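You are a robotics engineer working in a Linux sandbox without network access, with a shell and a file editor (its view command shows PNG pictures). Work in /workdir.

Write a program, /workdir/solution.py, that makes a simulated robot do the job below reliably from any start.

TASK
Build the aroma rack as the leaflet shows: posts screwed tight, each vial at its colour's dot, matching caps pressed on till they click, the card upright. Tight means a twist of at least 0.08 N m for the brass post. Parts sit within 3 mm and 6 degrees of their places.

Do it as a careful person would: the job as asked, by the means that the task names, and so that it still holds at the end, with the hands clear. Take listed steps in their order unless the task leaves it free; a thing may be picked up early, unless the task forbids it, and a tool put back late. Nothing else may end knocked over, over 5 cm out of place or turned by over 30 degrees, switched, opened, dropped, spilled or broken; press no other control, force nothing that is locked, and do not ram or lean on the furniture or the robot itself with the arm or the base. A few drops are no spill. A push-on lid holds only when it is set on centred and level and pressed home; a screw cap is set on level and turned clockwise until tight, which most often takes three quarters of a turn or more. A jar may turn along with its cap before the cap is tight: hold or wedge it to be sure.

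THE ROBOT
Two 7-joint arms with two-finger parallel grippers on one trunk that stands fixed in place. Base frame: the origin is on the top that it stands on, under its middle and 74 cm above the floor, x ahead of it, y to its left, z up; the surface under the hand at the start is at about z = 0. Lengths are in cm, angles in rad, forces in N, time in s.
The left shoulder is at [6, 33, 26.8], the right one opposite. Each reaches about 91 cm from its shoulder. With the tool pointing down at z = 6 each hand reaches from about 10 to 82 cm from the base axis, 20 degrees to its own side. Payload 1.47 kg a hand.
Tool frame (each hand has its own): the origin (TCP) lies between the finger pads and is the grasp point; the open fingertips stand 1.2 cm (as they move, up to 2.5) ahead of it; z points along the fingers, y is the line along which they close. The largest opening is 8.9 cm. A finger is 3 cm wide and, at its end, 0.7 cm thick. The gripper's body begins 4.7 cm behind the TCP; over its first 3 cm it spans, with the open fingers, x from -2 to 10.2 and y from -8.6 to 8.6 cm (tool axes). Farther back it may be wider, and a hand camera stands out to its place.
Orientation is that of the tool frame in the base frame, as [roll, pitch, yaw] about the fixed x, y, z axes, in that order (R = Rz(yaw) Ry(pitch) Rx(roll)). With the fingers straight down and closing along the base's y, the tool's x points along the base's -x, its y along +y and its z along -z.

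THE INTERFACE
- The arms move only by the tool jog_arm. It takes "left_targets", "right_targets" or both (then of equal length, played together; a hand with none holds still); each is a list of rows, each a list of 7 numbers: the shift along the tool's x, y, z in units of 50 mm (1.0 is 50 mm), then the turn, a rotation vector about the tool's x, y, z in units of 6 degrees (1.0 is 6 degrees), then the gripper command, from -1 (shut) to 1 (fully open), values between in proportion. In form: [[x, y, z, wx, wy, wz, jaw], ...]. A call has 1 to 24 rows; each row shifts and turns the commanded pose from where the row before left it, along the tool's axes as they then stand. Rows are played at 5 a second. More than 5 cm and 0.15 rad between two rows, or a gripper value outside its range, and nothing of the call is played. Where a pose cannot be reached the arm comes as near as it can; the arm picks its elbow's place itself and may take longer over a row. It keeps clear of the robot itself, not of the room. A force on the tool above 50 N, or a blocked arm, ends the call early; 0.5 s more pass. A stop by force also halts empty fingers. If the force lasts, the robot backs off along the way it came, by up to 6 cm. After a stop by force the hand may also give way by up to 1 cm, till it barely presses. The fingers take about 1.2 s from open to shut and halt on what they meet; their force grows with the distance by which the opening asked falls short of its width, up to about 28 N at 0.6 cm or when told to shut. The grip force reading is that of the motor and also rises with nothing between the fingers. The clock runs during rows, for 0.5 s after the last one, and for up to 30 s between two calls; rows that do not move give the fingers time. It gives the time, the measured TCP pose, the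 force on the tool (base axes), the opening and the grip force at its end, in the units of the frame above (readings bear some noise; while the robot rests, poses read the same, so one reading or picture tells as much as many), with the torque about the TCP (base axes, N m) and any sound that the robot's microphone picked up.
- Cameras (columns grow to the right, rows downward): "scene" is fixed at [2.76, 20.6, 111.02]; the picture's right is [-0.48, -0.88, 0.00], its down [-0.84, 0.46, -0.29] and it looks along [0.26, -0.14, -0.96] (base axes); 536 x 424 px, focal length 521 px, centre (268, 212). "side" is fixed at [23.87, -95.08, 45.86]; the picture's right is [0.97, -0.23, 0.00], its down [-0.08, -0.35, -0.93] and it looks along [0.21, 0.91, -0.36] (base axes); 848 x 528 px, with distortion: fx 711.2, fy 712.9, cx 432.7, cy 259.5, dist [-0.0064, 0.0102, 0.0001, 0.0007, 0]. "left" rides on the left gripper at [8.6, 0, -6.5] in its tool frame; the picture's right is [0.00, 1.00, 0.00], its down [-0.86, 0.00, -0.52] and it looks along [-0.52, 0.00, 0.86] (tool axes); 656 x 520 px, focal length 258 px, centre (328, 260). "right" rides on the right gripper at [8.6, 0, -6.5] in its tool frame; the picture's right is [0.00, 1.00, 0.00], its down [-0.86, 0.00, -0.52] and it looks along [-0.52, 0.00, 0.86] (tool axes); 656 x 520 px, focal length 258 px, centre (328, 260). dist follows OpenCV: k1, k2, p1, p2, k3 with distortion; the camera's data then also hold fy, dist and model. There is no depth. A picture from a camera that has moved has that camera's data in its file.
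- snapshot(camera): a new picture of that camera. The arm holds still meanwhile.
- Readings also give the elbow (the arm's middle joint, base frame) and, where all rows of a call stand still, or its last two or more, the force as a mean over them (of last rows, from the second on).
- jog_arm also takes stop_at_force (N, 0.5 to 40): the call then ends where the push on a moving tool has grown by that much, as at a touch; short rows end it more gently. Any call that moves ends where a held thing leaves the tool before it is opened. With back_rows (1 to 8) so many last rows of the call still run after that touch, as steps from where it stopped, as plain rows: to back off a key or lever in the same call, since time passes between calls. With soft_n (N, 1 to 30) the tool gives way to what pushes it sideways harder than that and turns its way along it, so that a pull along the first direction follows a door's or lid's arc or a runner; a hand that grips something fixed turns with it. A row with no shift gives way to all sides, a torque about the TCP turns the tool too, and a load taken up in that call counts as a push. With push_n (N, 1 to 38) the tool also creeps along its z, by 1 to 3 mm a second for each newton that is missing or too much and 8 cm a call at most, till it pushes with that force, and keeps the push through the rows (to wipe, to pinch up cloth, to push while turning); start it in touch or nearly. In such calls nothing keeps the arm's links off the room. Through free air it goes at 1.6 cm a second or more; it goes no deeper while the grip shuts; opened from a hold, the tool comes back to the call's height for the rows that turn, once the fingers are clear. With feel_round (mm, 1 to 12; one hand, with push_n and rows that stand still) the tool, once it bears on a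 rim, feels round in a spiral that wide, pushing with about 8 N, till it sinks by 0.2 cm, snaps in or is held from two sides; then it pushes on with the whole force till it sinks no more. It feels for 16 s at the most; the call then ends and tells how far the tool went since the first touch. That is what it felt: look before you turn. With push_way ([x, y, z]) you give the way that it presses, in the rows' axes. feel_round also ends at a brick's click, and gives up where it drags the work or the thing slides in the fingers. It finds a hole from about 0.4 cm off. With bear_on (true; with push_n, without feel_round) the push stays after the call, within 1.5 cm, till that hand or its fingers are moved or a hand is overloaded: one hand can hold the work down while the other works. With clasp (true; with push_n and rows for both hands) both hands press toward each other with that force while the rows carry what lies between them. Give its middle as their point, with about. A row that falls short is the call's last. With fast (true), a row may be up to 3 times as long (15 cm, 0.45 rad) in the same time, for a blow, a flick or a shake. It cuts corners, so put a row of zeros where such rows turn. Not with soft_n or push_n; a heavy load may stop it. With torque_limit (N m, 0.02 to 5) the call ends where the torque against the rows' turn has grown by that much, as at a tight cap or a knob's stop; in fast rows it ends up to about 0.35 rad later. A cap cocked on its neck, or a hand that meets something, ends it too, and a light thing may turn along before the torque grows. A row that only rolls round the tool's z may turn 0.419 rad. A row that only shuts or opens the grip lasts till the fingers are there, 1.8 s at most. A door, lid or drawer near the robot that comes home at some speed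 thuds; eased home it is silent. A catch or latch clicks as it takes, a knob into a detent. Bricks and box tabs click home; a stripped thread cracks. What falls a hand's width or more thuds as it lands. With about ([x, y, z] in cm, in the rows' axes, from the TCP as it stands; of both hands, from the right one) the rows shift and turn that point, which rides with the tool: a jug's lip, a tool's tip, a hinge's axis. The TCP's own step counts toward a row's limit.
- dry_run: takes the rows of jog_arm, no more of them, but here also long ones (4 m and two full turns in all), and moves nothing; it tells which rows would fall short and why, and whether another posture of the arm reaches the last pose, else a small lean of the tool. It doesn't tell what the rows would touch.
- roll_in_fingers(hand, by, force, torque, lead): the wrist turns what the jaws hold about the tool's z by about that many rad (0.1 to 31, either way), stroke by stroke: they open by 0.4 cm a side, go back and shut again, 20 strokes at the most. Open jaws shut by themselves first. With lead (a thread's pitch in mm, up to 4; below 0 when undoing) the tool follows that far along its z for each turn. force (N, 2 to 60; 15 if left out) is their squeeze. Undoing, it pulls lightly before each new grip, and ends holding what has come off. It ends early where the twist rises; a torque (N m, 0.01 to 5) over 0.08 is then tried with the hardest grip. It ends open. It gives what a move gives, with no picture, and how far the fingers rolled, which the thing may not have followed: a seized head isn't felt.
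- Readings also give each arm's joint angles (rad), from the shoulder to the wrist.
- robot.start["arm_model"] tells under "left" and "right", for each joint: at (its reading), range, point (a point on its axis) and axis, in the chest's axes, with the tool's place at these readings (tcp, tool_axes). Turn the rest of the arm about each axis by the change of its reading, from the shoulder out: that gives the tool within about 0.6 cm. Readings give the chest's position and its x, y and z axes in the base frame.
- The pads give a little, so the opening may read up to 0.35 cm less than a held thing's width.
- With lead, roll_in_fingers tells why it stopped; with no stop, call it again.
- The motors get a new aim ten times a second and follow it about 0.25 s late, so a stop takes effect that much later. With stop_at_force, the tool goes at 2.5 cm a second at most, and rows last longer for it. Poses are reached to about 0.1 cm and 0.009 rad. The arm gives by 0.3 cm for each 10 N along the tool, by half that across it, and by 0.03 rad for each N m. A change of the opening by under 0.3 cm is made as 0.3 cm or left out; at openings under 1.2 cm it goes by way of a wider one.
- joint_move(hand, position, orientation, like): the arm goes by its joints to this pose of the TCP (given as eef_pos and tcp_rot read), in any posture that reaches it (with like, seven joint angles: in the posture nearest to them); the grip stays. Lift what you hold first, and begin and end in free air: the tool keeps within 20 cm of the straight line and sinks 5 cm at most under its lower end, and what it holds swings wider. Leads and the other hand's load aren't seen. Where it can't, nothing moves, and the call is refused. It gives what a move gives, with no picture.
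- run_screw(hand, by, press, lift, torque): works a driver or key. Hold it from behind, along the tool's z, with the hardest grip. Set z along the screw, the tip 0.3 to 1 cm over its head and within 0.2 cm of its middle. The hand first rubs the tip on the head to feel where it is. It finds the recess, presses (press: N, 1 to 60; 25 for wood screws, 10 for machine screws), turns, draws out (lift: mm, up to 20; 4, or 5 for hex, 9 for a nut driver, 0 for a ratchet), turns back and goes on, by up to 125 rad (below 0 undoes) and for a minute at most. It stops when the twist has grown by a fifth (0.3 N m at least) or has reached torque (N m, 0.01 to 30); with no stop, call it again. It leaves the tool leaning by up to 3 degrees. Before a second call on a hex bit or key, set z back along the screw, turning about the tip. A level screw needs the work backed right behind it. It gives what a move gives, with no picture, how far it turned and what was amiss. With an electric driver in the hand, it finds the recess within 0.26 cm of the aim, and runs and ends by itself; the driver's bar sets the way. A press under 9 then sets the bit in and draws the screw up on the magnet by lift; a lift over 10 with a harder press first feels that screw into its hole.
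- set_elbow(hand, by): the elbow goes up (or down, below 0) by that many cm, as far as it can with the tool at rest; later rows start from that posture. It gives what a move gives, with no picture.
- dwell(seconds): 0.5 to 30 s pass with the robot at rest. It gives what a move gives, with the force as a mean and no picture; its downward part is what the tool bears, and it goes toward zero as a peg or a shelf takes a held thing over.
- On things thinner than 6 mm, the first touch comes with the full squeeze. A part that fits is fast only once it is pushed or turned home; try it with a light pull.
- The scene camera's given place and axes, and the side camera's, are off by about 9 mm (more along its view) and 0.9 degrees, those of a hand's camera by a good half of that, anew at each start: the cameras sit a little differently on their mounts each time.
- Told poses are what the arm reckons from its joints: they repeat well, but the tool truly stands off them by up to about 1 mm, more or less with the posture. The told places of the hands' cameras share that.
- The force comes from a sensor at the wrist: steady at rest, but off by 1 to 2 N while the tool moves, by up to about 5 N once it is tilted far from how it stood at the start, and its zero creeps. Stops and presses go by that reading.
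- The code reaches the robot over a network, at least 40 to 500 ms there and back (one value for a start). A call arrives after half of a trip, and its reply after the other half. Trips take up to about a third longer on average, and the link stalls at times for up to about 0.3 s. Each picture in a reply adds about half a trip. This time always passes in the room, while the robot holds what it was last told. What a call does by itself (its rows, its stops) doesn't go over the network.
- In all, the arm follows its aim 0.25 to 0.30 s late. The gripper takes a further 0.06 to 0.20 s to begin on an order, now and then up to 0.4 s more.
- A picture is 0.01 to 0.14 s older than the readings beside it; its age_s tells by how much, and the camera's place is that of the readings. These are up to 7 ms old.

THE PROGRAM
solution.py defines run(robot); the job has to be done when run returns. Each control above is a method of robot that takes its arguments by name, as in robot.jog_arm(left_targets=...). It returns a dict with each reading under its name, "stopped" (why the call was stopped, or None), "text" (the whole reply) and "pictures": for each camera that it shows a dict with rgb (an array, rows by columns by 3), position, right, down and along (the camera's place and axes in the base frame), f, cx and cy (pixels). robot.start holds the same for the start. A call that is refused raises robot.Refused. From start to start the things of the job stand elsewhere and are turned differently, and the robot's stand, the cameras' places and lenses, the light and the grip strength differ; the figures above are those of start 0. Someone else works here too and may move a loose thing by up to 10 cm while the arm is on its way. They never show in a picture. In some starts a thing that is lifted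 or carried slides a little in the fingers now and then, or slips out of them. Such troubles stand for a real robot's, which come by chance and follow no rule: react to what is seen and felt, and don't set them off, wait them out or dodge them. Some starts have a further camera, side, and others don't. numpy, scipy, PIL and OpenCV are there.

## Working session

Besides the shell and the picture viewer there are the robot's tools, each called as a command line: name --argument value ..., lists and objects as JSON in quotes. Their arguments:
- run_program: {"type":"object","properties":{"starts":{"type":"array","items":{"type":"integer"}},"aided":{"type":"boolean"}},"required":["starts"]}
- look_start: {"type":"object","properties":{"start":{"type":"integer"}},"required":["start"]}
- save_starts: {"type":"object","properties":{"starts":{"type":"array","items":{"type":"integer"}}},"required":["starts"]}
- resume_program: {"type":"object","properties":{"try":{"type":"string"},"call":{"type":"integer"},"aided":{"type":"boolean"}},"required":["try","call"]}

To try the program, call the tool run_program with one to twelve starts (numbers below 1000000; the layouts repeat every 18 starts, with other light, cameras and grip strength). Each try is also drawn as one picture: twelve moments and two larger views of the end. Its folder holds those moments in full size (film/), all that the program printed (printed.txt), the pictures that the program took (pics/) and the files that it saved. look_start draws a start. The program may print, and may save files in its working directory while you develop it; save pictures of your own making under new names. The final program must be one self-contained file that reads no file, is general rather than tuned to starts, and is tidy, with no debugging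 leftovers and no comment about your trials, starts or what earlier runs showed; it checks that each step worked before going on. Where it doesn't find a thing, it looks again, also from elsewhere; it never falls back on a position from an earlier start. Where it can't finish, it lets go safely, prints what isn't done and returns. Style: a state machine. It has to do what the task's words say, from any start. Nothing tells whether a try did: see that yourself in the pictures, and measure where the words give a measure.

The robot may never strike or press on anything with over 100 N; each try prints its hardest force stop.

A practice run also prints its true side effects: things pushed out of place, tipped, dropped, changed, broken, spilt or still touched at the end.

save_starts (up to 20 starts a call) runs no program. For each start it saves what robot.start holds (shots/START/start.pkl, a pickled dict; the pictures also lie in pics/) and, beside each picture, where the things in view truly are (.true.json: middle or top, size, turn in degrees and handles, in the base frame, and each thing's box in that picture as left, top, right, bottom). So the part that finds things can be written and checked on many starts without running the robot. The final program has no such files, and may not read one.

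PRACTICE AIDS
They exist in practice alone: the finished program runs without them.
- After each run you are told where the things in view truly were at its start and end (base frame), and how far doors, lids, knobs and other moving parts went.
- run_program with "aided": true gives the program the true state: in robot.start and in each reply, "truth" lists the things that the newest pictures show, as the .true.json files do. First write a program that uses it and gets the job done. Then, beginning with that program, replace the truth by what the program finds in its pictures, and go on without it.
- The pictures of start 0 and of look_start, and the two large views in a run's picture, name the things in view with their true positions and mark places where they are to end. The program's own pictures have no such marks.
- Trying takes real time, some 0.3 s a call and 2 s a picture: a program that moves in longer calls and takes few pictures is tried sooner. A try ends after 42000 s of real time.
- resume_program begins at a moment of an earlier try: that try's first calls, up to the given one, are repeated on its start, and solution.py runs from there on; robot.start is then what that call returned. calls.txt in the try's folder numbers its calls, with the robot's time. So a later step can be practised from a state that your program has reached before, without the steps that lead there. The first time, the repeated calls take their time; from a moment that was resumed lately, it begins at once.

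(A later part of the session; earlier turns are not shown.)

```bash
cd /workdir; cat src/a_head.py src/c_world.py src/z_job.py; cat dev/build.sh; ls runs | tail -15
```

```text
"""Builds the aroma rack: base, posts, rail, vials, caps and card, in the leaflet's order.

Lengths are in cm, angles in rad, forces in N.  A pose is a 4 x 4 matrix in the base frame.
"""
import itertools
import math
from collections import Counter, namedtuple

import cv2
import numpy as np
from scipy.optimize import linear_sum_assignment
from scipy.sparse.csgraph import dijkstra
from scipy.spatial.transform import Rotation

HANDS = ("left", "right")
OTHER = {"left": "right", "right": "left"}
EX, EY, EZ = np.eye(3)
DEG = math.pi / 180


# ---------------------------------------------------------------------------------------------
# Geometry
# ---------------------------------------------------------------------------------------------

def turn(vector):
    return Rotation.from_rotvec(vector).as_matrix()


def turn_vector(matrix):
    return Rotation.from_matrix(matrix).as_rotvec()


def pose(position=(0, 0, 0), rotation=None):
    result = np.eye(4)
    result[:3, 3] = position
    if rotation is not None:
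        result[:3, :3] = rotation
    return result


def flat_pose(x, y, z, yaw=0.0):
    return pose((x, y, z), turn(EZ * yaw))


def inverse(frame):
    return pose(-frame[:3, :3].T @ frame[:3, 3], frame[:3, :3].T)


def apply(frame, points):
    return np.asarray(points, float) @ frame[:3, :3].T + frame[:3, 3]


def shifted(frame, shift):
    result = np.array(frame)
    result[..., :3, 3] += shift
    return result


def twist(step):
    """The pose of a small step given as shift and rotation vector."""
    return pose(step[:3], turn(step[3:]))


def unit(vector):
    vector = np.asarray(vector, float)
    return vector / np.maximum(np.linalg.norm(vector, axis=-1, keepdims=True), 1e-9)


def length(vector):
    return float(np.linalg.norm(vector))


def wrap(angle):
    return (angle + math.pi) % (2 * math.pi) - math.pi


def symmetric(*angles):
    return [sign * angle for angle in angles for sign in ((1, -1) if angle else (1,))]


def heading(vector):
    return math.atan2(vector[1], vector[0])


def level(angle):
    return np.array([math.cos(angle), math.sin(angle), 0.0])


def angle_between(a, b):
    return math.acos(np.clip(unit(a) @ unit(b), -1, 1))


def align(a, b):
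    """The shortest rotation that takes direction a to direction b."""
    axis = np.cross(a, b)
    if length(axis) < 1e-9:
        axis = np.cross(a, EX if abs(unit(a)[0]) < 0.9 else EY)
    return turn(unit(axis) * angle_between(a, b))


def axis_pose(position, axis):
    return pose(position, align(EZ, axis))


def tilt(frame):
    return angle_between(frame[:3, 2], EZ)


def is_lying(frame):
    return abs(frame[2, 2]) < 0.7


def tool_down(yaw, pitch=0.0, roll=0.0):
    """Fingers down, camera toward yaw; pitch > 0 lowers the camera, roll leans over a finger."""
    return turn(EZ * yaw) @ np.diag([1.0, -1.0, -1.0]) @ turn(-EY * pitch) @ turn(EX * roll)


def gap(a, b):
    """Distance and angle between two poses."""
    return length(a[:3, 3] - b[:3, 3]), length(turn_vector(a[:3, :3].T @ b[:3, :3]))


def between(a, b, share):
    step = turn_vector(a[:3, :3].T @ b[:3, :3]) * share
    return pose(a[:3, 3] + (b[:3, 3] - a[:3, 3]) * share, a[:3, :3] @ turn(step))


# ---------------------------------------------------------------------------------------------
# The kit, the work board and the room
# ---------------------------------------------------------------------------------------------
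# A part's frame has its origin in the middle of its foot and z up; x runs along the base (toward
# the card slot), the rail and the card.

BOARD = np.array([32.0, 80.0, 0.9])
BOARD_TOP = BOARD[2]
BOARD_CUPS = [(-2.5, 25), (-5.5, 32), (4.5, 25), (-12.5, 32), (1.5, 32)]
BOARD_RINGS = [(-10.4, 25), (-10.4, -25)]
BOARD_CARD_STAND = (9.5, -28)
CUP_RADIUS, CUP_HEIGHT, RING_RADIUS, RING_HEIGHT = 1.72, 2.2, 1.33, 1.0
CARD_STAND = np.array([1.5, 6.0, 1.2])

BASE = np.array([38.0, 7.8, 2.2])
RAIL = np.array([28.0, 4.0, 0.9])
CARD = np.array([7.0, 0.3, 9.0])
# The card's coloured dots, which both of its faces bear, and their radius.
CARD_DOTS, CARD_DOT_RADIUS = np.array([(2.13, CARD[1] / 2, 6.6 - 1.1 * row) for row in range(5)]), 0.4
HOLES = 4.4 * np.arange(-2, 3)
HOLE_RADIUS, PIN_HOLE_RADIUS, PIN_HOLE_X = 1.275, 0.42, 12.6
ROW_X, ROW_Y, DOT_Y, DOT_Z = -4.0, 0.3, -2.81, 2.265
DOT_RADIUS, DOT_RIM_RADIUS, POCKET_DEPTH = 0.65, 0.87, 1.0
STUD_RADIUS, STUD_HEIGHT = 0.3, 1.0
SLOT_X, HOLDER, SLOT = 14.38, np.array([7.96, 1.18, 1.18]), np.array([7.3, 0.34])
POST_RADIUS, POST_SHOULDER, PIN_RADIUS, PIN_TOP, POST_LENGTH = 0.79, 4.2, 0.385, 5.2, 5.6
VIAL_RADIUS, BAND, STOPPER_RADIUS, STOPPER, VIAL_LENGTH = 1.21, (6.28, 8.48), 0.96, (8.65, 9.6), 9.7
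CAP_RADIUS, CAP_BORE, CAP_RIM, CAP_HEIGHT, CAP_SEAT = 1.33, 1.0, 1.74, 1.85, 8.58
HEIGHTS = {"base": BASE[2], "rail": RAIL[2], "card": CARD[2], "post": POST_LENGTH, "vial": VIAL_LENGTH,
           "cap": CAP_HEIGHT}
COLOURS = ("red", "yellow", "green", "purple", "black")


class Solid:
    """A box, or a cylinder about its z, given by its middle's pose and its half sizes."""

    def __init__(self, frame, half, is_round=False):
        self.frame, self.half, self.is_round = frame, np.array(half, float), is_round
        self.extent = np.abs(frame[:3, :3]) @ self.half
        self.ball = (*frame[:3, 3], length(self.half))

    def moved(self, frame):
        return Solid(frame @ self.frame, self.half, self.is_round)

    def distance(self, points):
        local = (points - self.frame[:3, 3]) @ self.frame[:3, :3]
        if self.is_round:
            beyond = np.stack([np.hypot(local[..., 0], local[..., 1]), np.abs(local[..., 2])], -1)
            beyond -= self.half[1:]
        else:
            beyond = np.abs(local) - self.half
        return np.linalg.norm(np.maximum(beyond, 0), axis=-1) + np.minimum(beyond.max(-1), 0)

    def hides(self, points, eye, slack=0.04):
        """Which of the points lie behind the solid as seen from the eye."""
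        start = (points - self.frame[:3, 3]) @ self.frame[:3, :3]
        way = (eye - self.frame[:3, 3]) @ self.frame[:3, :3] - start + 1e-9
        half = self.half - slack
        a, b = (-half - start) / way, (half - start) / way
        enter, leave = np.minimum(a, b), np.maximum(a, b)
        if self.is_round:
            square = (way[:, :2] ** 2).sum(1)
            nearest = -(start * way)[:, :2].sum(1) / square
            chord = (half[0] ** 2 - (start[:, :2] ** 2).sum(1)) / square + nearest ** 2
            chord = np.sign(chord) * np.sqrt(np.abs(chord))
            enter[:, 0], leave[:, 0] = nearest - chord, nearest + chord
        return np.maximum(enter.max(1), 0) < np.minimum(leave.min(1), 1)


def near_sight(solids, points, eye):
    """Those of the solids that come near enough to the lines from the points to the eye to hide any."""
    balls, middle = np.array([solid.ball for solid in solids]), points.mean(0)
    offsets, way = balls[:, :3] - middle, eye - middle
    offsets -= np.outer(np.clip(offsets @ way / (way @ way), 0, 1), way)
    spread = np.linalg.norm(points - middle, axis=1).max()
    return itertools.compress(solids, np.linalg.norm(offsets, axis=1) < balls[:, 3] + spread)


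def box(size, x=0.0, y=0.0, z=0.0):
    return Solid(pose((x, y, z + size[2] / 2)), np.array(size) / 2)


def cylinder(radius, height, x=0.0, y=0.0, z=0.0):
    return Solid(pose((x, y, z + height / 2)), (radius, radius, height / 2), True)


def clearance(solids, spheres, limit=6.0):
    """The least gap between the solids and each set of spheres, at most the limit."""
    points, radii = spheres[..., :3].reshape(-1, 3), spheres[..., 3].ravel()
    gaps = np.full(len(points), limit)
    pad = radii + limit
    low, high = points.min(0) - pad.max(), points.max(0) + pad.max()
    for solid in solids:
        middle = solid.frame[:3, 3]
        if (middle + solid.extent < low).any() or (middle - solid.extent > high).any():
            continue
        near = np.flatnonzero(points[:, 2] - pad < middle[2] + solid.extent[2])
        for axis in (1, 0):
            near = near[np.abs(points[near, axis] - middle[axis]) < pad[near] + solid.extent[axis]]
        gaps[near] = np.minimum(gaps[near], solid.distance(points[near]) - radii[near])
    return gaps.reshape(spheres.shape[:-1]).min(-1)


def place_spheres(frames, spheres):
    """The spheres as they stand in each of the frames."""
    centres = np.swapaxes(frames[..., :3, :3] @ spheres[:, :3].T, -1, -2) + frames[..., None, :3, 3]
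    return np.concatenate([centres, np.broadcast_to(spheres[:, 3:], centres.shape[:-1] + (1,))], -1)


def sphere_grid(xs, ys, zs, radius):
    return np.array([point + (radius,) for point in itertools.product(xs, ys, zs)], float)


SHAPES = {
    "base": [box(BASE), box(HOLDER, SLOT_X, ROW_Y, BASE[2])] + [
        cylinder(STUD_RADIUS, STUD_HEIGHT, ROW_X + x, ROW_Y, BASE[2]) for x in (-PIN_HOLE_X, PIN_HOLE_X)],
    "rail": [box(RAIL)],
    "card": [box(CARD)],
    "post": [cylinder(POST_RADIUS, POST_SHOULDER), cylinder(PIN_RADIUS, POST_LENGTH)],
    "vial": [cylinder(VIAL_RADIUS, BAND[1]), cylinder(STOPPER_RADIUS, STOPPER[1])],
    "cap": [cylinder(CAP_RADIUS, CAP_RIM)]}
COVERS = {
    "base": sphere_grid(np.linspace(-18.5, 18.5, 32), (-3.4, 0, 3.4), (0.6, 1.6), 0.6),
    "rail": sphere_grid(np.linspace(-13.6, 13.6, 30), (-1.55, 1.55), (0.45,), 0.45),
    "card": sphere_grid(np.linspace(-3.3, 3.3, 7), (0,), np.linspace(0.2, 8.8, 6), 0.2),
    "post": sphere_grid((0,), (0,), np.linspace(0.8, 4.8, 6), POST_RADIUS),
    "vial": sphere_grid((0,), (0,), np.linspace(1.2, 8.5, 8), VIAL_RADIUS),
    "cap": np.array([tuple(0.45 * level(a))[:2] + (0.92, 0.92) for a in np.arange(6) * 60 * DEG])}
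MAST = [cylinder(5.2, 5.5), cylinder(4.2, 10), box((20, 6.4, 3.8), -2.5, 0, 9.4),
        Solid(axis_pose((-8.4, 0, 40), (-13.8, 0, 56)), (2.5, 2.5, 30), True),
        box((24, 22, 40), -12, 0, 68)]


class Part:
    """One part of the kit; pose is None while its place is unknown."""

    def __init__(self, kind, colour=None, number=None):
        self.kind, self.colour, self.pose = kind, colour, None
        self.name = " ".join(str(word) for word in (colour, kind, number) if word)
        self.last = self.seat = None
        self.done = self.doubted = False

    def solids(self):
        return [] if self.pose is None else [solid.moved(self.pose) for solid in SHAPES[self.kind]]


class World:
    """What is known about the places of the parts, the board and the room around it."""

    def __init__(self):
        self.board, self.least_y, self.frame, self.feet = None, -13.0, list(MAST), []
        self.base, self.rail, self.card = Part("base"), Part("rail"), Part("card")
        self.posts = [Part("post", number=number) for number in (1, 2)]
        self.vials = [Part("vial", colour) for colour in COLOURS]
        self.caps = [Part("cap", colour) for colour in COLOURS]
        self.parts = [self.base, *self.posts, self.rail, *self.vials, *self.caps, self.card]
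        self.dots = None

    def set_base(self, frame):
        """Places the base and every part that is seated on it."""
        self.base.pose = frame
        for part in self.parts:
            if part.seat is not None:
                part.pose = None if frame is None else frame @ part.seat

    def place(self, part, frame):
        if part is self.base:
            self.set_base(frame)
        part.pose, part.doubted = frame, False

    def free_seats(self, part):
        """Where the part may go, as poses on the base."""
        if part.kind == "post":
            seats = [flat_pose(ROW_X + x, ROW_Y, BASE[2]) for x in (-PIN_HOLE_X, PIN_HOLE_X)]
            return [seat for seat in seats if not any(np.array_equal(post.seat, seat) for post in self.posts)]
        if part.kind == "rail":
            return [flat_pose(ROW_X, ROW_Y, BASE[2] + POST_SHOULDER)]
        if part.kind == "card":
            return [flat_pose(SLOT_X, ROW_Y, BASE[2])]
        height = BASE[2] - POCKET_DEPTH + (CAP_SEAT if part.kind == "cap" else 0)
        return [flat_pose(ROW_X + HOLES[self.dots.index(part.colour)], ROW_Y, height)]

    def seat_under(self, part):
        """The free seat in which the part stands already, if there is one."""
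        for seat in self.free_seats(part):
            off = inverse(self.base.pose @ seat) @ part.pose
            if length(off[:2, 3]) < 0.35 and off[2, 3] < 0.7 and tilt(off) < 7 * DEG:
                return seat
        return None

    def on_board(self, points, inset=0.0):
        local = apply(inverse(self.board), points)
        return (np.abs(local[..., :2]) < BOARD[:2] / 2 - inset).all(-1)

    def is_perched(self, part):
        """Whether the part is a post that lies across the board's edge."""
        ends = apply(part.pose, [-0.8 * EZ, (POST_LENGTH + 0.8) * EZ])
        return part.kind == "post" and is_lying(part.pose) and self.on_board(ends).sum() == 1

    def floor(self, points):
        """The height of what bears a thing at these places: the base, the board or the table."""
        heights = np.where(self.on_board(points), BOARD_TOP, 0.0)
        if self.base.pose is None:
            return heights
        on_base = (np.abs(apply(inverse(self.base.pose), points)[..., :2]) < BASE[:2] / 2).all(-1)
        return np.where(on_base, self.base.pose[2, 3] + BASE[2], heights)

    def ground(self):
        table = [box((400, 400, 20), z=-20)]
        return table + ([box((44, 100, 12), 32, -3)] if self.board is None else [box(BOARD).moved(self.board)])

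    def holders(self):
        if self.board is None:
            return []
        solids = [cylinder(CUP_RADIUS, CUP_HEIGHT, x, y, BOARD_TOP) for x, y in BOARD_CUPS]
        solids += [cylinder(RING_RADIUS, RING_HEIGHT, x, y, BOARD_TOP) for x, y in BOARD_RINGS]
        solids.append(box(CARD_STAND, *BOARD_CARD_STAND, BOARD_TOP))
        return [solid.moved(self.board) for solid in solids]

    def room(self):
        """Walls, sill and leaflet around the board, or around all its likely places while unseen."""
        slope = turn(EY * math.atan2(14.6, 26.5))
        leaflet = Solid(pose(np.array([24.7, -38.5, 13.25]) + slope @ (4, 0, 0), slope), (4.2, 22, 15.6))
        solids = [box((200, 20, 200), 0, 72), box((20, 300, 200), 49), box((12, 150, 6), 39, -49, 30),
                  leaflet, box((16, 44, 12), 32, -38.5)]
        boards = [flat_pose(29, y, 0) for y in (self.least_y, 9)] if self.board is None else [self.board]
        return [solid.moved(board) for board in boards for solid in solids]

    def things(self, without=()):
        return self.feet + self.holders() + [s for part in self.parts if part not in without for s in part.solids()]



# ---------------------------------------------------------------------------------------------
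# The job as a state machine
# ---------------------------------------------------------------------------------------------

TRIES_PER_PART, RECOVERIES = 16, 30


class Job:
    """Each state is a method that gives the next one; a trouble in any of them leads to recover."""

    def __init__(self, robot):
        self.world = World()
        self.body = Body(robot, Planner(robot.start, self.world))
        self.eyes = Eyes(self.body)
        self.hands = Hands(self.body, self.eyes)
        self.fitter = Fitter(self.hands)
        self.part = self.seat = self.carry = self.trouble = self.failed = None
        self.tries, self.hemmed_in = Counter(), []

    def run(self):
        state = self.survey
        while state is not None:
            try:
                state = state()
            except Trouble as trouble:
                note("TROUBLE", state.__name__, trouble)
                self.trouble, self.failed = trouble, state
                state = self.stop if isinstance(trouble, Hopeless) else self.recover

    def survey(self):
        """Finds the board and the base, calibrates the cameras on the base, then finds all parts."""
        world, eyes = self.world, self.eyes
        world.board, views = None, eyes.survey("right")
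        world.board = guess = find_board(views) if views else None
        views += eyes.survey("left")
        world.board = find_board(views) if views else None
        if world.board is None:
            raise Trouble("the work board is not to be seen")
        if guess is None or gap(guess, world.board)[0] > 3:
            views += eyes.survey("left")
        world.place(world.base, find_base(views, world, TopView()))
        if world.base.pose is None:
            raise Trouble("the base is not to be seen")
        eyes.calibrate(views)
        world.board = fit(OUTLINES["board"], world.board, views, doubt_of(0.5, 1e-3, 1e-4, 0.01), WIDE)
        world.dots = dot_colours(world.base.pose, views)
        if world.dots is None:
            raise Trouble("the dots on the base cannot be read")
        for parts in ([world.rail], [world.card], world.vials, world.caps, world.posts):
            eyes.detect(parts, views, fallen=parts is world.posts)
        return self.choose

    def choose(self):
        """Goes on with the first part in the leaflet's order that is not in its place.

        A post across the board's edge would roll away at the least nudge, so it is made safe first.
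        """
        world = self.world
        todo = [part for part in world.parts if not part.done]
        unsure = [part for part in world.parts if part.seat is None and (part.pose is None or part.doubted)]
        if not todo and not unsure:
            return self.inspect
        perched = [part for part in todo if part not in unsure + self.hemmed_in and world.is_perched(part)]
        alike = perched or [part for part in todo if part.kind == todo[0].kind]
        self.part = unsure[0] if unsure else min(alike, key=self.hemmed_in.count)
        self.tries[self.part] += 1
        if self.tries[self.part] > TRIES_PER_PART:
            raise Hopeless(f"the {self.part.name} could not be fitted")
        return self.locate if unsure else self.plan

    def locate(self):
        part = self.part
        if part.pose is None or not self.eyes.study(part):
            self.eyes.seek(part)
        part.doubted = False
        return self.choose

    def plan(self):
        part, grips = self.part, self.hands.grips
        if is_fallen(part) and not self.eyes.study(part):
            return self.choose
        if part is self.world.base:
            self.seat, self.carry = None, grips.base_carry()
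            if self.carry is None:
                part.done = True
                return self.choose
        elif self.world.seat_under(part) is not None:
            self.seat = self.world.seat_under(part)
            self.carry = grips.carry(part, [(0.0, part.pose)], SEAT_GRIPS[part.kind])
            if self.carry is None:
                raise Hopeless(f"the {part.name} cannot be reached in its seat")
            return self.revisit
        else:
            self.seat, self.carry = grips.next_carry(part, self.world.free_seats(part))
            if self.carry is None:
                self.hemmed_in.append(part)
                return self.push if self.hemmed_in.count(part) > 1 else self.choose
        note("PLAN", part.name, "seat" if self.seat is not None else self.carry.place.frame[:3, 2:].T, self.carry.hand,
             self.carry.cost, self.carry.grip.cost, self.carry.pick.cost, self.carry.pick.rise)
        return self.take

    def push(self):
        """Slides a part that the fingers cannot get around into the open."""
        self.carry = self.hands.grips.push(self.part)
        if self.carry is None:
            raise Hopeless(f"the {self.part.name} cannot be gripped")
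        note("PUSH", self.part.name, self.carry.hand, self.carry.cost, (self.carry.place.frame - self.part.pose)[:3, 3])
        self.hands.push(self.part, self.carry)
        return self.choose

    def take(self):
        self.hands.approach(self.part, self.carry)
        self.hands.lift()
        return self.set_down if self.seat is None else self.insert

    def revisit(self):
        """Goes back to a part that stands in its seat but is not yet as it should be."""
        note("REVISIT", self.part.name)
        self.hands.approach(self.part, self.carry)
        return self.fastening()

    def fastening(self):
        states = {"post": self.screw, "cap": self.press, "card": self.steady}
        return self.let_go if self.hands.is_by_edges else states.get(self.part.kind, self.let_go)

    def set_down(self):
        self.hands.set_down(self.carry.place, self.carry.place.frame)
        self.part.done = self.part is self.world.base
        return self.choose

    def insert(self):
        self.fitter.insert(self.seat)
        return self.fastening()

    def screw(self):
        if not self.fitter.screw(self.seat):
            raise Lost(self.part, "does not get tight")
        return self.verify

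    def press(self):
        if not self.fitter.press(self.seat):
            raise Lost(self.part, "does not click")
        return self.verify

    def steady(self):
        self.fitter.steady(self.seat)
        return self.verify

    def let_go(self):
        self.hands.release(self.world.base.pose @ self.seat)
        return self.verify

    def verify(self):
        """Looks whether the part has stayed in its seat, now that the fingers are off it."""
        part, hand = self.part, self.hands.hand
        self.body.back_off(hand)
        views = [self.eyes.snap(hand)]
        seated = self.fitter.sight(self.seat, views[0])
        score, frame = self.fitter.measure(part, self.seat, views)
        note("verify", score, frame[:3, 3] - seated[:3, 3], part=part, frame=frame)
        if score < SURE / 2:
            raise Lost(part, "has not stayed in its seat")
        if part.kind == "card" and self.tries[part] < 12 and abs(self.fitter.lean(self.seat, views)) > 2 * UPRIGHT:
            raise Lost(part, "leans in its slot")
        part.seat, part.done = self.seat, True
        self.world.set_base(self.world.base.pose)
        return self.choose

    def recover(self):
        """Gets the hand out of the way, with a held part put back where it came from."""
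        if self.world.dots is None:
            self.tries["survey"] += 1
            return self.survey if self.tries["survey"] < 3 else self.stop
        if isinstance(self.trouble, Lost):
            self.trouble.part.doubted = True
        if self.failed in (self.take, self.revisit, self.push):
            self.hands.grips.shun(self.part, self.carry, self.carry.pick)
        elif self.failed in (self.set_down, self.insert) and self.hands.is_holding:
            self.hands.grips.shun(self.part, self.carry, self.carry.place)
            self.world.base.doubted |= self.failed == self.insert
        self.tries["recover"] += 1
        if self.tries["recover"] > RECOVERIES:
            return self.stop
        if self.hands.is_holding:
            return self.put_aside if self.failed == self.put_back else self.put_back
        self.hands.withdraw()
        return self.choose

    def put_back(self):
        self.hands.put_back()
        return self.choose

    def put_aside(self):
        self.hands.put_aside()
        self.hands.withdraw()
        return self.choose

    def inspect(self):
        """Looks the finished rack over from both sides."""
        world, views = self.world, []
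        for x in (-10, 6):
            views += self.eyes.look_at(apply(world.base.pose, (x, 0, 9)), views, world.parts, distances=(19, 24))
        if not views or not self.eyes.confirm(world.base, views, SURE / 2):
            raise Lost(world.base, "is not at its place")
        for part in [world.rail, *world.caps, world.card]:
            score, frame = self.fitter.measure(part, part.seat, views)
            note("inspect", part.name, self.eyes.in_view(part, views), score, frame[:3, 3] - part.pose[:3, 3], part=part, frame=frame)
            if score < SURE / 2 and self.eyes.in_view(part, views) > 0.45:
                part.seat, part.done = None, False
                raise Lost(part, "is no longer in its seat")
        return self.stop

    def stop(self):
        """Lets go of what is held, takes the hands clear and tells what is not done."""
        hands = self.hands
        steps = [lambda: hands.is_holding and hands.put_back(), lambda: hands.is_holding and hands.put_aside(),
                 hands.withdraw, lambda: self.body.park("left"), lambda: self.body.park("right")]
        for step in steps:
            try:
                step()
            except Trouble as trouble:
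                print(f"While stopping: {trouble}.")
        missing = [part.name for part in self.world.parts if not part.done]
        print(f"Not done ({self.trouble}): {', '.join(missing)}." if missing else "The aroma rack is built.")


def run(robot):
    Job(robot).run()
#!/bin/bash
# build.sh dev | final | file
cd /workdir; cat src/[a-z]_*.py dev/note.py > dev/lib.py
if [ "$1" = final ]; then python dev/strip.py; elif [ "$1" = dev ]; then cat dev/lib.py dev/tail.py > solution.py; else cat dev/lib.py $1 > solution.py; fi
python -c "import ast;ast.parse(open('solution.py').read())"
029_start386
029_start388
029_start390
029_start391
029_start392
030_start396
030_start397
030_start399
030_start400
030_start403
030_start405
030_start407
030_start409
030_start411
030_start413
```

```bash
cd /workdir; diff -r data/src_030 src; tail -c 600 solution.py; ls runs/030_start396; cat dev/note.py
```

```text
diff -r data/src_030/a_head.py src/a_head.py
76a77,80
> def symmetric(*angles):
>     return [sign * angle for angle in angles for sign in ((1, -1) if angle else (1,))]
> 
> 
diff -r data/src_030/c_world.py src/c_world.py
18a19,20
> # The card's coloured dots, which both of its faces bear, and their radius.
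> CARD_DOTS, CARD_DOT_RADIUS = np.array([(2.13, CARD[1] / 2, 6.6 - 1.1 * row) for row in range(5)]), 0.4
diff -r data/src_030/f_see.py src/f_see.py
175a176,183
> def dotted_card_outline():
>     outline = Outline(SHAPES["card"], 0.3).rectangle(CARD, 0, 0, CARD[2]).uprights(CARD)
>     outward = np.array([turn(EY * angle * DEG) @ EX for angle in range(0, 360, 36)])
>     for dot, face in itertools.product(CARD_DOTS, (1, -1)):
>         outline.add(dot * (face, face, 1) + CARD_DOT_RADIUS * outward, np.cross(EY, outward))
>     return outline
> 
> 
183a192
>     "dotted card": dotted_card_outline(),
diff -r data/src_030/g_find.py src/g_find.py
228,234c228,278
<     """Looks for the card where it stands in its stand."""
<     frame = world.board @ flat_pose(*BOARD_CARD_STAND, BOARD_TOP, -math.pi / 2)
<     hiders, near = world.things([world.card]), nearest_views(views, apply(frame, 7 * EZ), 4)
<     if not near:
<         return None
<     frame = fit(OUTLINES["card"], frame, near, doubt_of(0.3, 0.02, 0.03, 0.03), hiders=hiders)
<     return frame if support(OUTLINES["card"], frame, near, hiders)[0] > 0.35 else None
---
>     """Looks for the card upright in its stand or its slot, and else wherever it may have fallen."""
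>     hiders, found = world.things([world.card]), [(0.35, None)]
>     stand = world.board @ flat_pose(*BOARD_CARD_STAND, BOARD_TOP, -math.pi / 2)
>     for frame in (stand, world.base.pose @ world.free_seats(world.card)[0]):
>         near = nearest_views(views, apply(frame, 7 * EZ), 4)
>         if near:
>             frame = fit(OUTLINES["card"], frame, near, doubt_of(0.3, 0.02, 0.03, 0.03), hiders=hiders)
>             score, amount = support(OUTLINES["card"], frame, near, hiders)
>             found.append((score * min(1, amount / 0.3), frame))
>     if max(score for score, _ in found) < 0.55:
>         found += find_fallen_card(views, world, top)
>     return max(found, key=lambda entry: entry[0])[1]
> 
> 
> def dot_rows(view, top):
>     """Poses, as (score, pose), at which a level card would show its row of dots where the view has one."""
>     yaws, rows = np.arange(0, 360, 4) * DEG, []
>     steps = np.multiply.outer(CARD_DOTS[:, 2] - CARD_DOTS[2, 2], [level(yaw) for yaw in yaws])
>     for height in (0.3, 1.4, 3.4, 6.0, 9.0, 12.5):
>         maps = [cv2.blur(top.colour_map([view], colour, height), (3, 3)) for colour in HUES]
>         middles = top.peaks(maps[2], 8, 0.5, 0.1)
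>         if len(middles):
>             scores = np.mean([np.sqrt(top.read(image, middles[:, None] + step)) for image, step in zip(maps, steps)], 0)
>             middle, yaw = np.unravel_index(scores.argmax(), scores.shape)
>             rotation = np.column_stack([np.cross(EZ, level(yaws[yaw])), EZ, level(yaws[yaw])])
>             rows.append((scores.max(), pose(middles[middle] + height * EZ, rotation) @ pose(-CARD_DOTS[2])))
>     return [row for row in rows if row[0] > 0.62]
> 
> 
> def find_fallen_card(views, world, top):
>     """Poses, as (score, pose), of a card that lies or leans; its y points up."""
>     outline, hiders, found = OUTLINES["dotted card"], world.things([world.card]), []
>     rows = [(score, frame, view) for view in views for score, frame in dot_rows(view, top)]
>     for _, start, view in sorted(rows, key=lambda row: -row[0])[:4]:
>         pivot, near = start @ pose(CARD_DOTS[2]), nearest_views(views, apply(start, CARD_DOTS[2]), 4) or [view]
>         for pitch, roll in itertools.product(symmetric(0, 15, 35), symmetric(0, 20)):
>             frame = pivot @ pose(rotation=turn(np.array([pitch, 0, roll]) * DEG)) @ pose(-CARD_DOTS[2])
>             frame = fit(outline, frame, [view], doubt_of(1.0, 1.5, 0.15, 0.1), WIDE[2:], pose(pivot[:3, 3]), hiders)
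>             frame = fit(outline, frame, near, doubt_of(0.5, 0.5, 0.05, 0.03), NEAR, pose(pivot[:3, 3]), hiders)
>             score, amount = support(outline, frame, near, hiders)
>             found.append((score * min(1, amount / 0.35), frame))
>     return [(score, laid_flat(frame, world)) for score, frame in found if score > 0.45]
> 
> 
> def laid_flat(frame, world):
>     """The pose of a fallen card, with the fit's small errors taken out where it lies flat on something."""
>     under = apply(frame, COVERS["card"][:, :3] - CARD[1] / 2 * EY)
>     floor = world.floor(under).max()
>     if np.abs(under[:, 2] - floor).max() > 0.25:
>         return frame
>     return pose((*frame[:2, 3], floor + CARD[1] / 2), align(frame[:3, 1], EZ) @ frame[:3, :3])
diff -r data/src_030/h_eyes.py src/h_eyes.py
123a124,125
>         if part is world.card and is_lying(part.pose):
>             return OUTLINES["dotted card"], world.things([part])
diff -r data/src_030/i_grip.py src/i_grip.py
74a75,85
> def edge_grips(pitches):
>     """Grips on the side edges of a card that lies with its y up; they lean so as to serve once it is upright too."""
>     grips = []
>     for (rank, pitch), height, sense in itertools.product(enumerate(pitches), (6.5, 4.5), (1, -1)):
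>         forward = -EY * math.cos(pitch * DEG) - EZ * math.sin(pitch * DEG)
>         tips = height * EZ + (PAD_HALF * math.sin(pitch * DEG) - 0.04) * EY
>         rotation = np.column_stack([np.cross(sense * EX, forward), sense * EX, forward])
>         grips += with_plays(0.4 * rank + 0.1 * (6.5 - height), tips, rotation, CARD[0])
>     return grips
> 
> 
86,89d96
< def symmetric(*angles):
<     return [sign * angle for angle in angles for sign in ((1, -1) if angle else (1,))]
< 
< 
109a117
> EDGE_GRIPS = edge_grips((30, 18, 45))
244,247c252,258
<         if part.pose[2, 2] > 0.7:
<             for seat in seats:
<                 carry = self.carry(part, [(0.0, base @ seat)], SEAT_GRIPS[kind], apply(base, (ROW_X, 0, 0)))
<                 options += [(carry.cost, seat, carry)] if carry else []
---
>         if kind == "card" and is_lying(part.pose):
>             seats, grips = [seats[0], seats[0] @ flat_pose(0, 0, 0, math.pi)], EDGE_GRIPS
>         else:
>             grips = SEAT_GRIPS[kind] if part.pose[2, 2] > 0.7 else []
>         for seat in seats:
>             carry = self.carry(part, [(0.0, base @ seat)], grips, apply(base, (ROW_X, 0, 0)))
>             options += [(carry.cost, seat, carry)] if carry else []
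diff -r data/src_030/j_hands.py src/j_hands.py
31a32,35
>     @property
>     def is_by_edges(self):
>         return self.part.kind == "card" and self.carry.grip.width == CARD[0]
> 
75a80,81
>         if self.is_by_edges:
>             body.move(hand, shifted(body.aim[hand], -0.15 * EZ), speed=1, stop_at_force=TOUCH)
diff -r data/src_030/z_job.py src/z_job.py
125c125,126
<         return {"post": self.screw, "cap": self.press, "card": self.steady}.get(self.part.kind, self.let_go)
---
>         states = {"post": self.screw, "cap": self.press, "card": self.steady}
>         return self.let_go if self.hands.is_by_edges else states.get(self.part.kind, self.let_go)
164c165
<         if part.kind == "card" and self.tries[part] < 5 and abs(self.fitter.lean(self.seat, views)) > 2 * UPRIGHT:
---
>         if part.kind == "card" and self.tries[part] < 12 and abs(self.fitter.lean(self.seat, views)) > 2 * UPRIGHT:
hand][2, 3] + up:.0f}'
        turned = pose(body.aim[hand][:3, 3] + up * EZ + way * share, turn(EZ * rng.uniform(-0.8, 0.8)) @ body.aim[hand][:3, :3])
        body.move(hand, shifted(body.aim[hand], up * EZ), turned)
        body.jaw[hand] = 1.5
        body.move(hand, shifted(body.aim[hand], 5 * unit(way) + 2 * EZ), speed=12, settle=2)
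    part.last, part.pose = apply(body.tool(hand), (0, 0, 0)), None
    body.rest(2.0)
    note('DROP', mode, part.last, [t for t in robot.snapshot(camera='scene').get('truth', []) if 'card' in t['name']])
    job.survey = job.choose
    job.run(); note('END')
calls.txt
film
film.png
log.txt
pics
printed.txt
solution.py
state.pkl

import pickle, os, sys
np.set_printoptions(precision=2, suppress=True, linewidth=200)
TRUTH = {}
NAMES = dict(zip(COLOURS, ('cherry', 'lemon', 'mint', 'violet', 'pepper')))
class Spy:
    def __init__(self, robot):
        self._r = robot; self.start = robot.start; self.Refused = robot.Refused; self.n = 0; self.t = 0; self.pics = 0
        TRUTH['spy'] = self
    def __getattr__(self, name):
        f = getattr(self._r, name)
        def g(**k):
            self.n += 1; self.pics += name == 'snapshot'
            try: r = f(**k)
            except self.Refused as e:
                if name == 'joint_move':
                    b = TRUTH['eyes'].body
                    note('REFUSED', k['hand'], 'from', b.posture(k['hand']), 'like', np.array(k['like']), 'at', np.array(k['position']), 'other', b.posture(OTHER[k['hand']]), b.opening(k['hand']))
                raise
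            self.t = r.get('t', self.t)
            if r.get('truth'): TRUTH['now'] = r['truth']
            if name == 'snapshot' and 'eyes' in TRUTH:
                e = TRUTH['eyes']; h = k['camera']; p = dict(r['pictures'][h]); p['rgb'] = cv2.imencode('.png', np.asarray(p['rgb']))[1]
                with open('state.pkl', 'ab') as f_:
                    pickle.dump(dict(n=self.pics, hand=h, pic=p, mounts=dict(e.mounts), tfc=e.tool_from_camera[h], opening=e.body.opening(h), board=e.world.board,
                        poses={q.name: q.pose for q in e.world.parts}, seats={q.name: q.seat for q in e.world.parts}, truth=r.get('truth'), load=e.body.load[h] and (e.body.load[h][0].name, e.body.load[h][1]),
                        q={x: e.body.posture(x) for x in HANDS}), f_)
            return r
        return g
def note(*a, part=None, frame=None):
    extra = ''
    if part is not None and 'now' in TRUTH:
        name = {'vial': NAMES.get(part.colour), 'cap': part.colour}.get(part.kind, part.kind)
        c = middle_of(part, frame)
        ts = [t for t in TRUTH['now'] if name in t['name']]
        if ts:
            t = min(ts, key=lambda t: length(c - t['centre'])); extra = f"| err {c - t['centre']} tilt {t['tilt']} est {tilt(frame)/DEG:.1f}"
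            if a[0] == 'in hand':
                b = TRUTH['eyes'].body; h = [h for h in HANDS if b.load[h]][0]; extra += f" true in hand {apply(inverse(b.tool(h)), t['centre'])}"
    s = TRUTH.get('spy')
    if s is None: return
    with open('log.txt', 'a') as f_:
        print(' '.join(str(y) for y in [f'[{s.n} {s.t:.0f}s p{s.pics}]', *[f'{x:.2f}' if isinstance(x, (float, np.floating)) else x for x in a], extra]).replace('\n', ''), file=f_)

def sound(body):
    known = ('left_', 'right_', 'chest', 't:')
    return ' | '.join(l for l in body.reading['text'].splitlines() if not l.startswith(known) and not l.startswith('stopped in row'))
```

resume_program --try "030_start396" --call 540 --aided true

```text
start 396: the program ran to its end; ended at 1159 s after 62 calls; force stops 0; side effects: none; picture: runs/031_start396/film.png
truly, at the start (base frame, cm): aroma rack base middle [22.7, 6.3, 2.6], turned 86.0 degrees; holed rail middle [43.6, 14.7, 1.4], turned 56.0 degrees; cherry vial middle [32.0, 32.9, 5.8], turned -91.0 degrees; lemon vial middle [29.1, 39.9, 5.8], turned -91.0 degrees; mint vial middle [39.0, 32.8, 5.8], turned -91.0 degrees; violet vial middle [22.1, 40.1, 5.8], turned -91.0 degrees; pepper vial middle [36.1, 39.8, 5.8], turned -91.0 degrees; key card middle [43.0, -20.3, 5.4], turned -91.0 degrees; brass post middle [19.1, 32.6, 1.7], turned 119.0 degrees; brass post middle [23.6, -17.0, 3.7], turned -91.0 degrees; red vial cap middle [26.2, -29.2, 1.8], turned 84.0 degrees; yellow vial cap middle [31.1, -19.2, 1.8], turned 133.0 degrees; green vial cap middle [35.4, -26.7, 1.8], turned -6.0 degrees; purple vial cap middle [40.0, -14.9, 1.8], turned 88.0 degrees; black vial cap middle [23.0, -22.3, 1.8], turned 154.0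 degrees; beige work board middle [34.0, 7.9, 1.6], turned -91.0 degrees
truly, at the end (base frame, cm): aroma rack base middle [23.1, 8.2, 2.6], turned 88.0 degrees; holed rail middle [22.7, 4.2, 7.8], turned -92.0 degrees; cherry vial middle [22.5, -4.5, 7.0], turned 86.0 degrees; lemon vial middle [22.6, -0.1, 7.0], turned 90.0 degrees; mint vial middle [22.7, 4.2, 7.0], turned -122.0 degrees; violet vial middle [22.8, 8.6, 7.0], turned 161.0 degrees; pepper vial middle [23.0, 13.0, 7.0], turned 56.0 degrees; key card middle [23.2, 22.6, 7.6], turned 88.0 degrees; brass post middle [22.3, -8.3, 5.9], turned 42.0 degrees; brass post middle [23.0, 16.9, 5.9], turned -146.0 degrees; red vial cap middle [22.5, -4.5, 11.6], turned 127.0 degrees; yellow vial cap middle [22.6, -0.1, 11.6], turned -93.0 degrees; green vial cap middle [22.7, 4.2, 11.6], turned -157.0 degrees; purple vial cap middle [22.8, 8.6, 11.6], turned 12.0 degrees; black vial cap middle [23.0, 13.0, 11.6], turned 33.0 degrees
The aroma rack is built.
```

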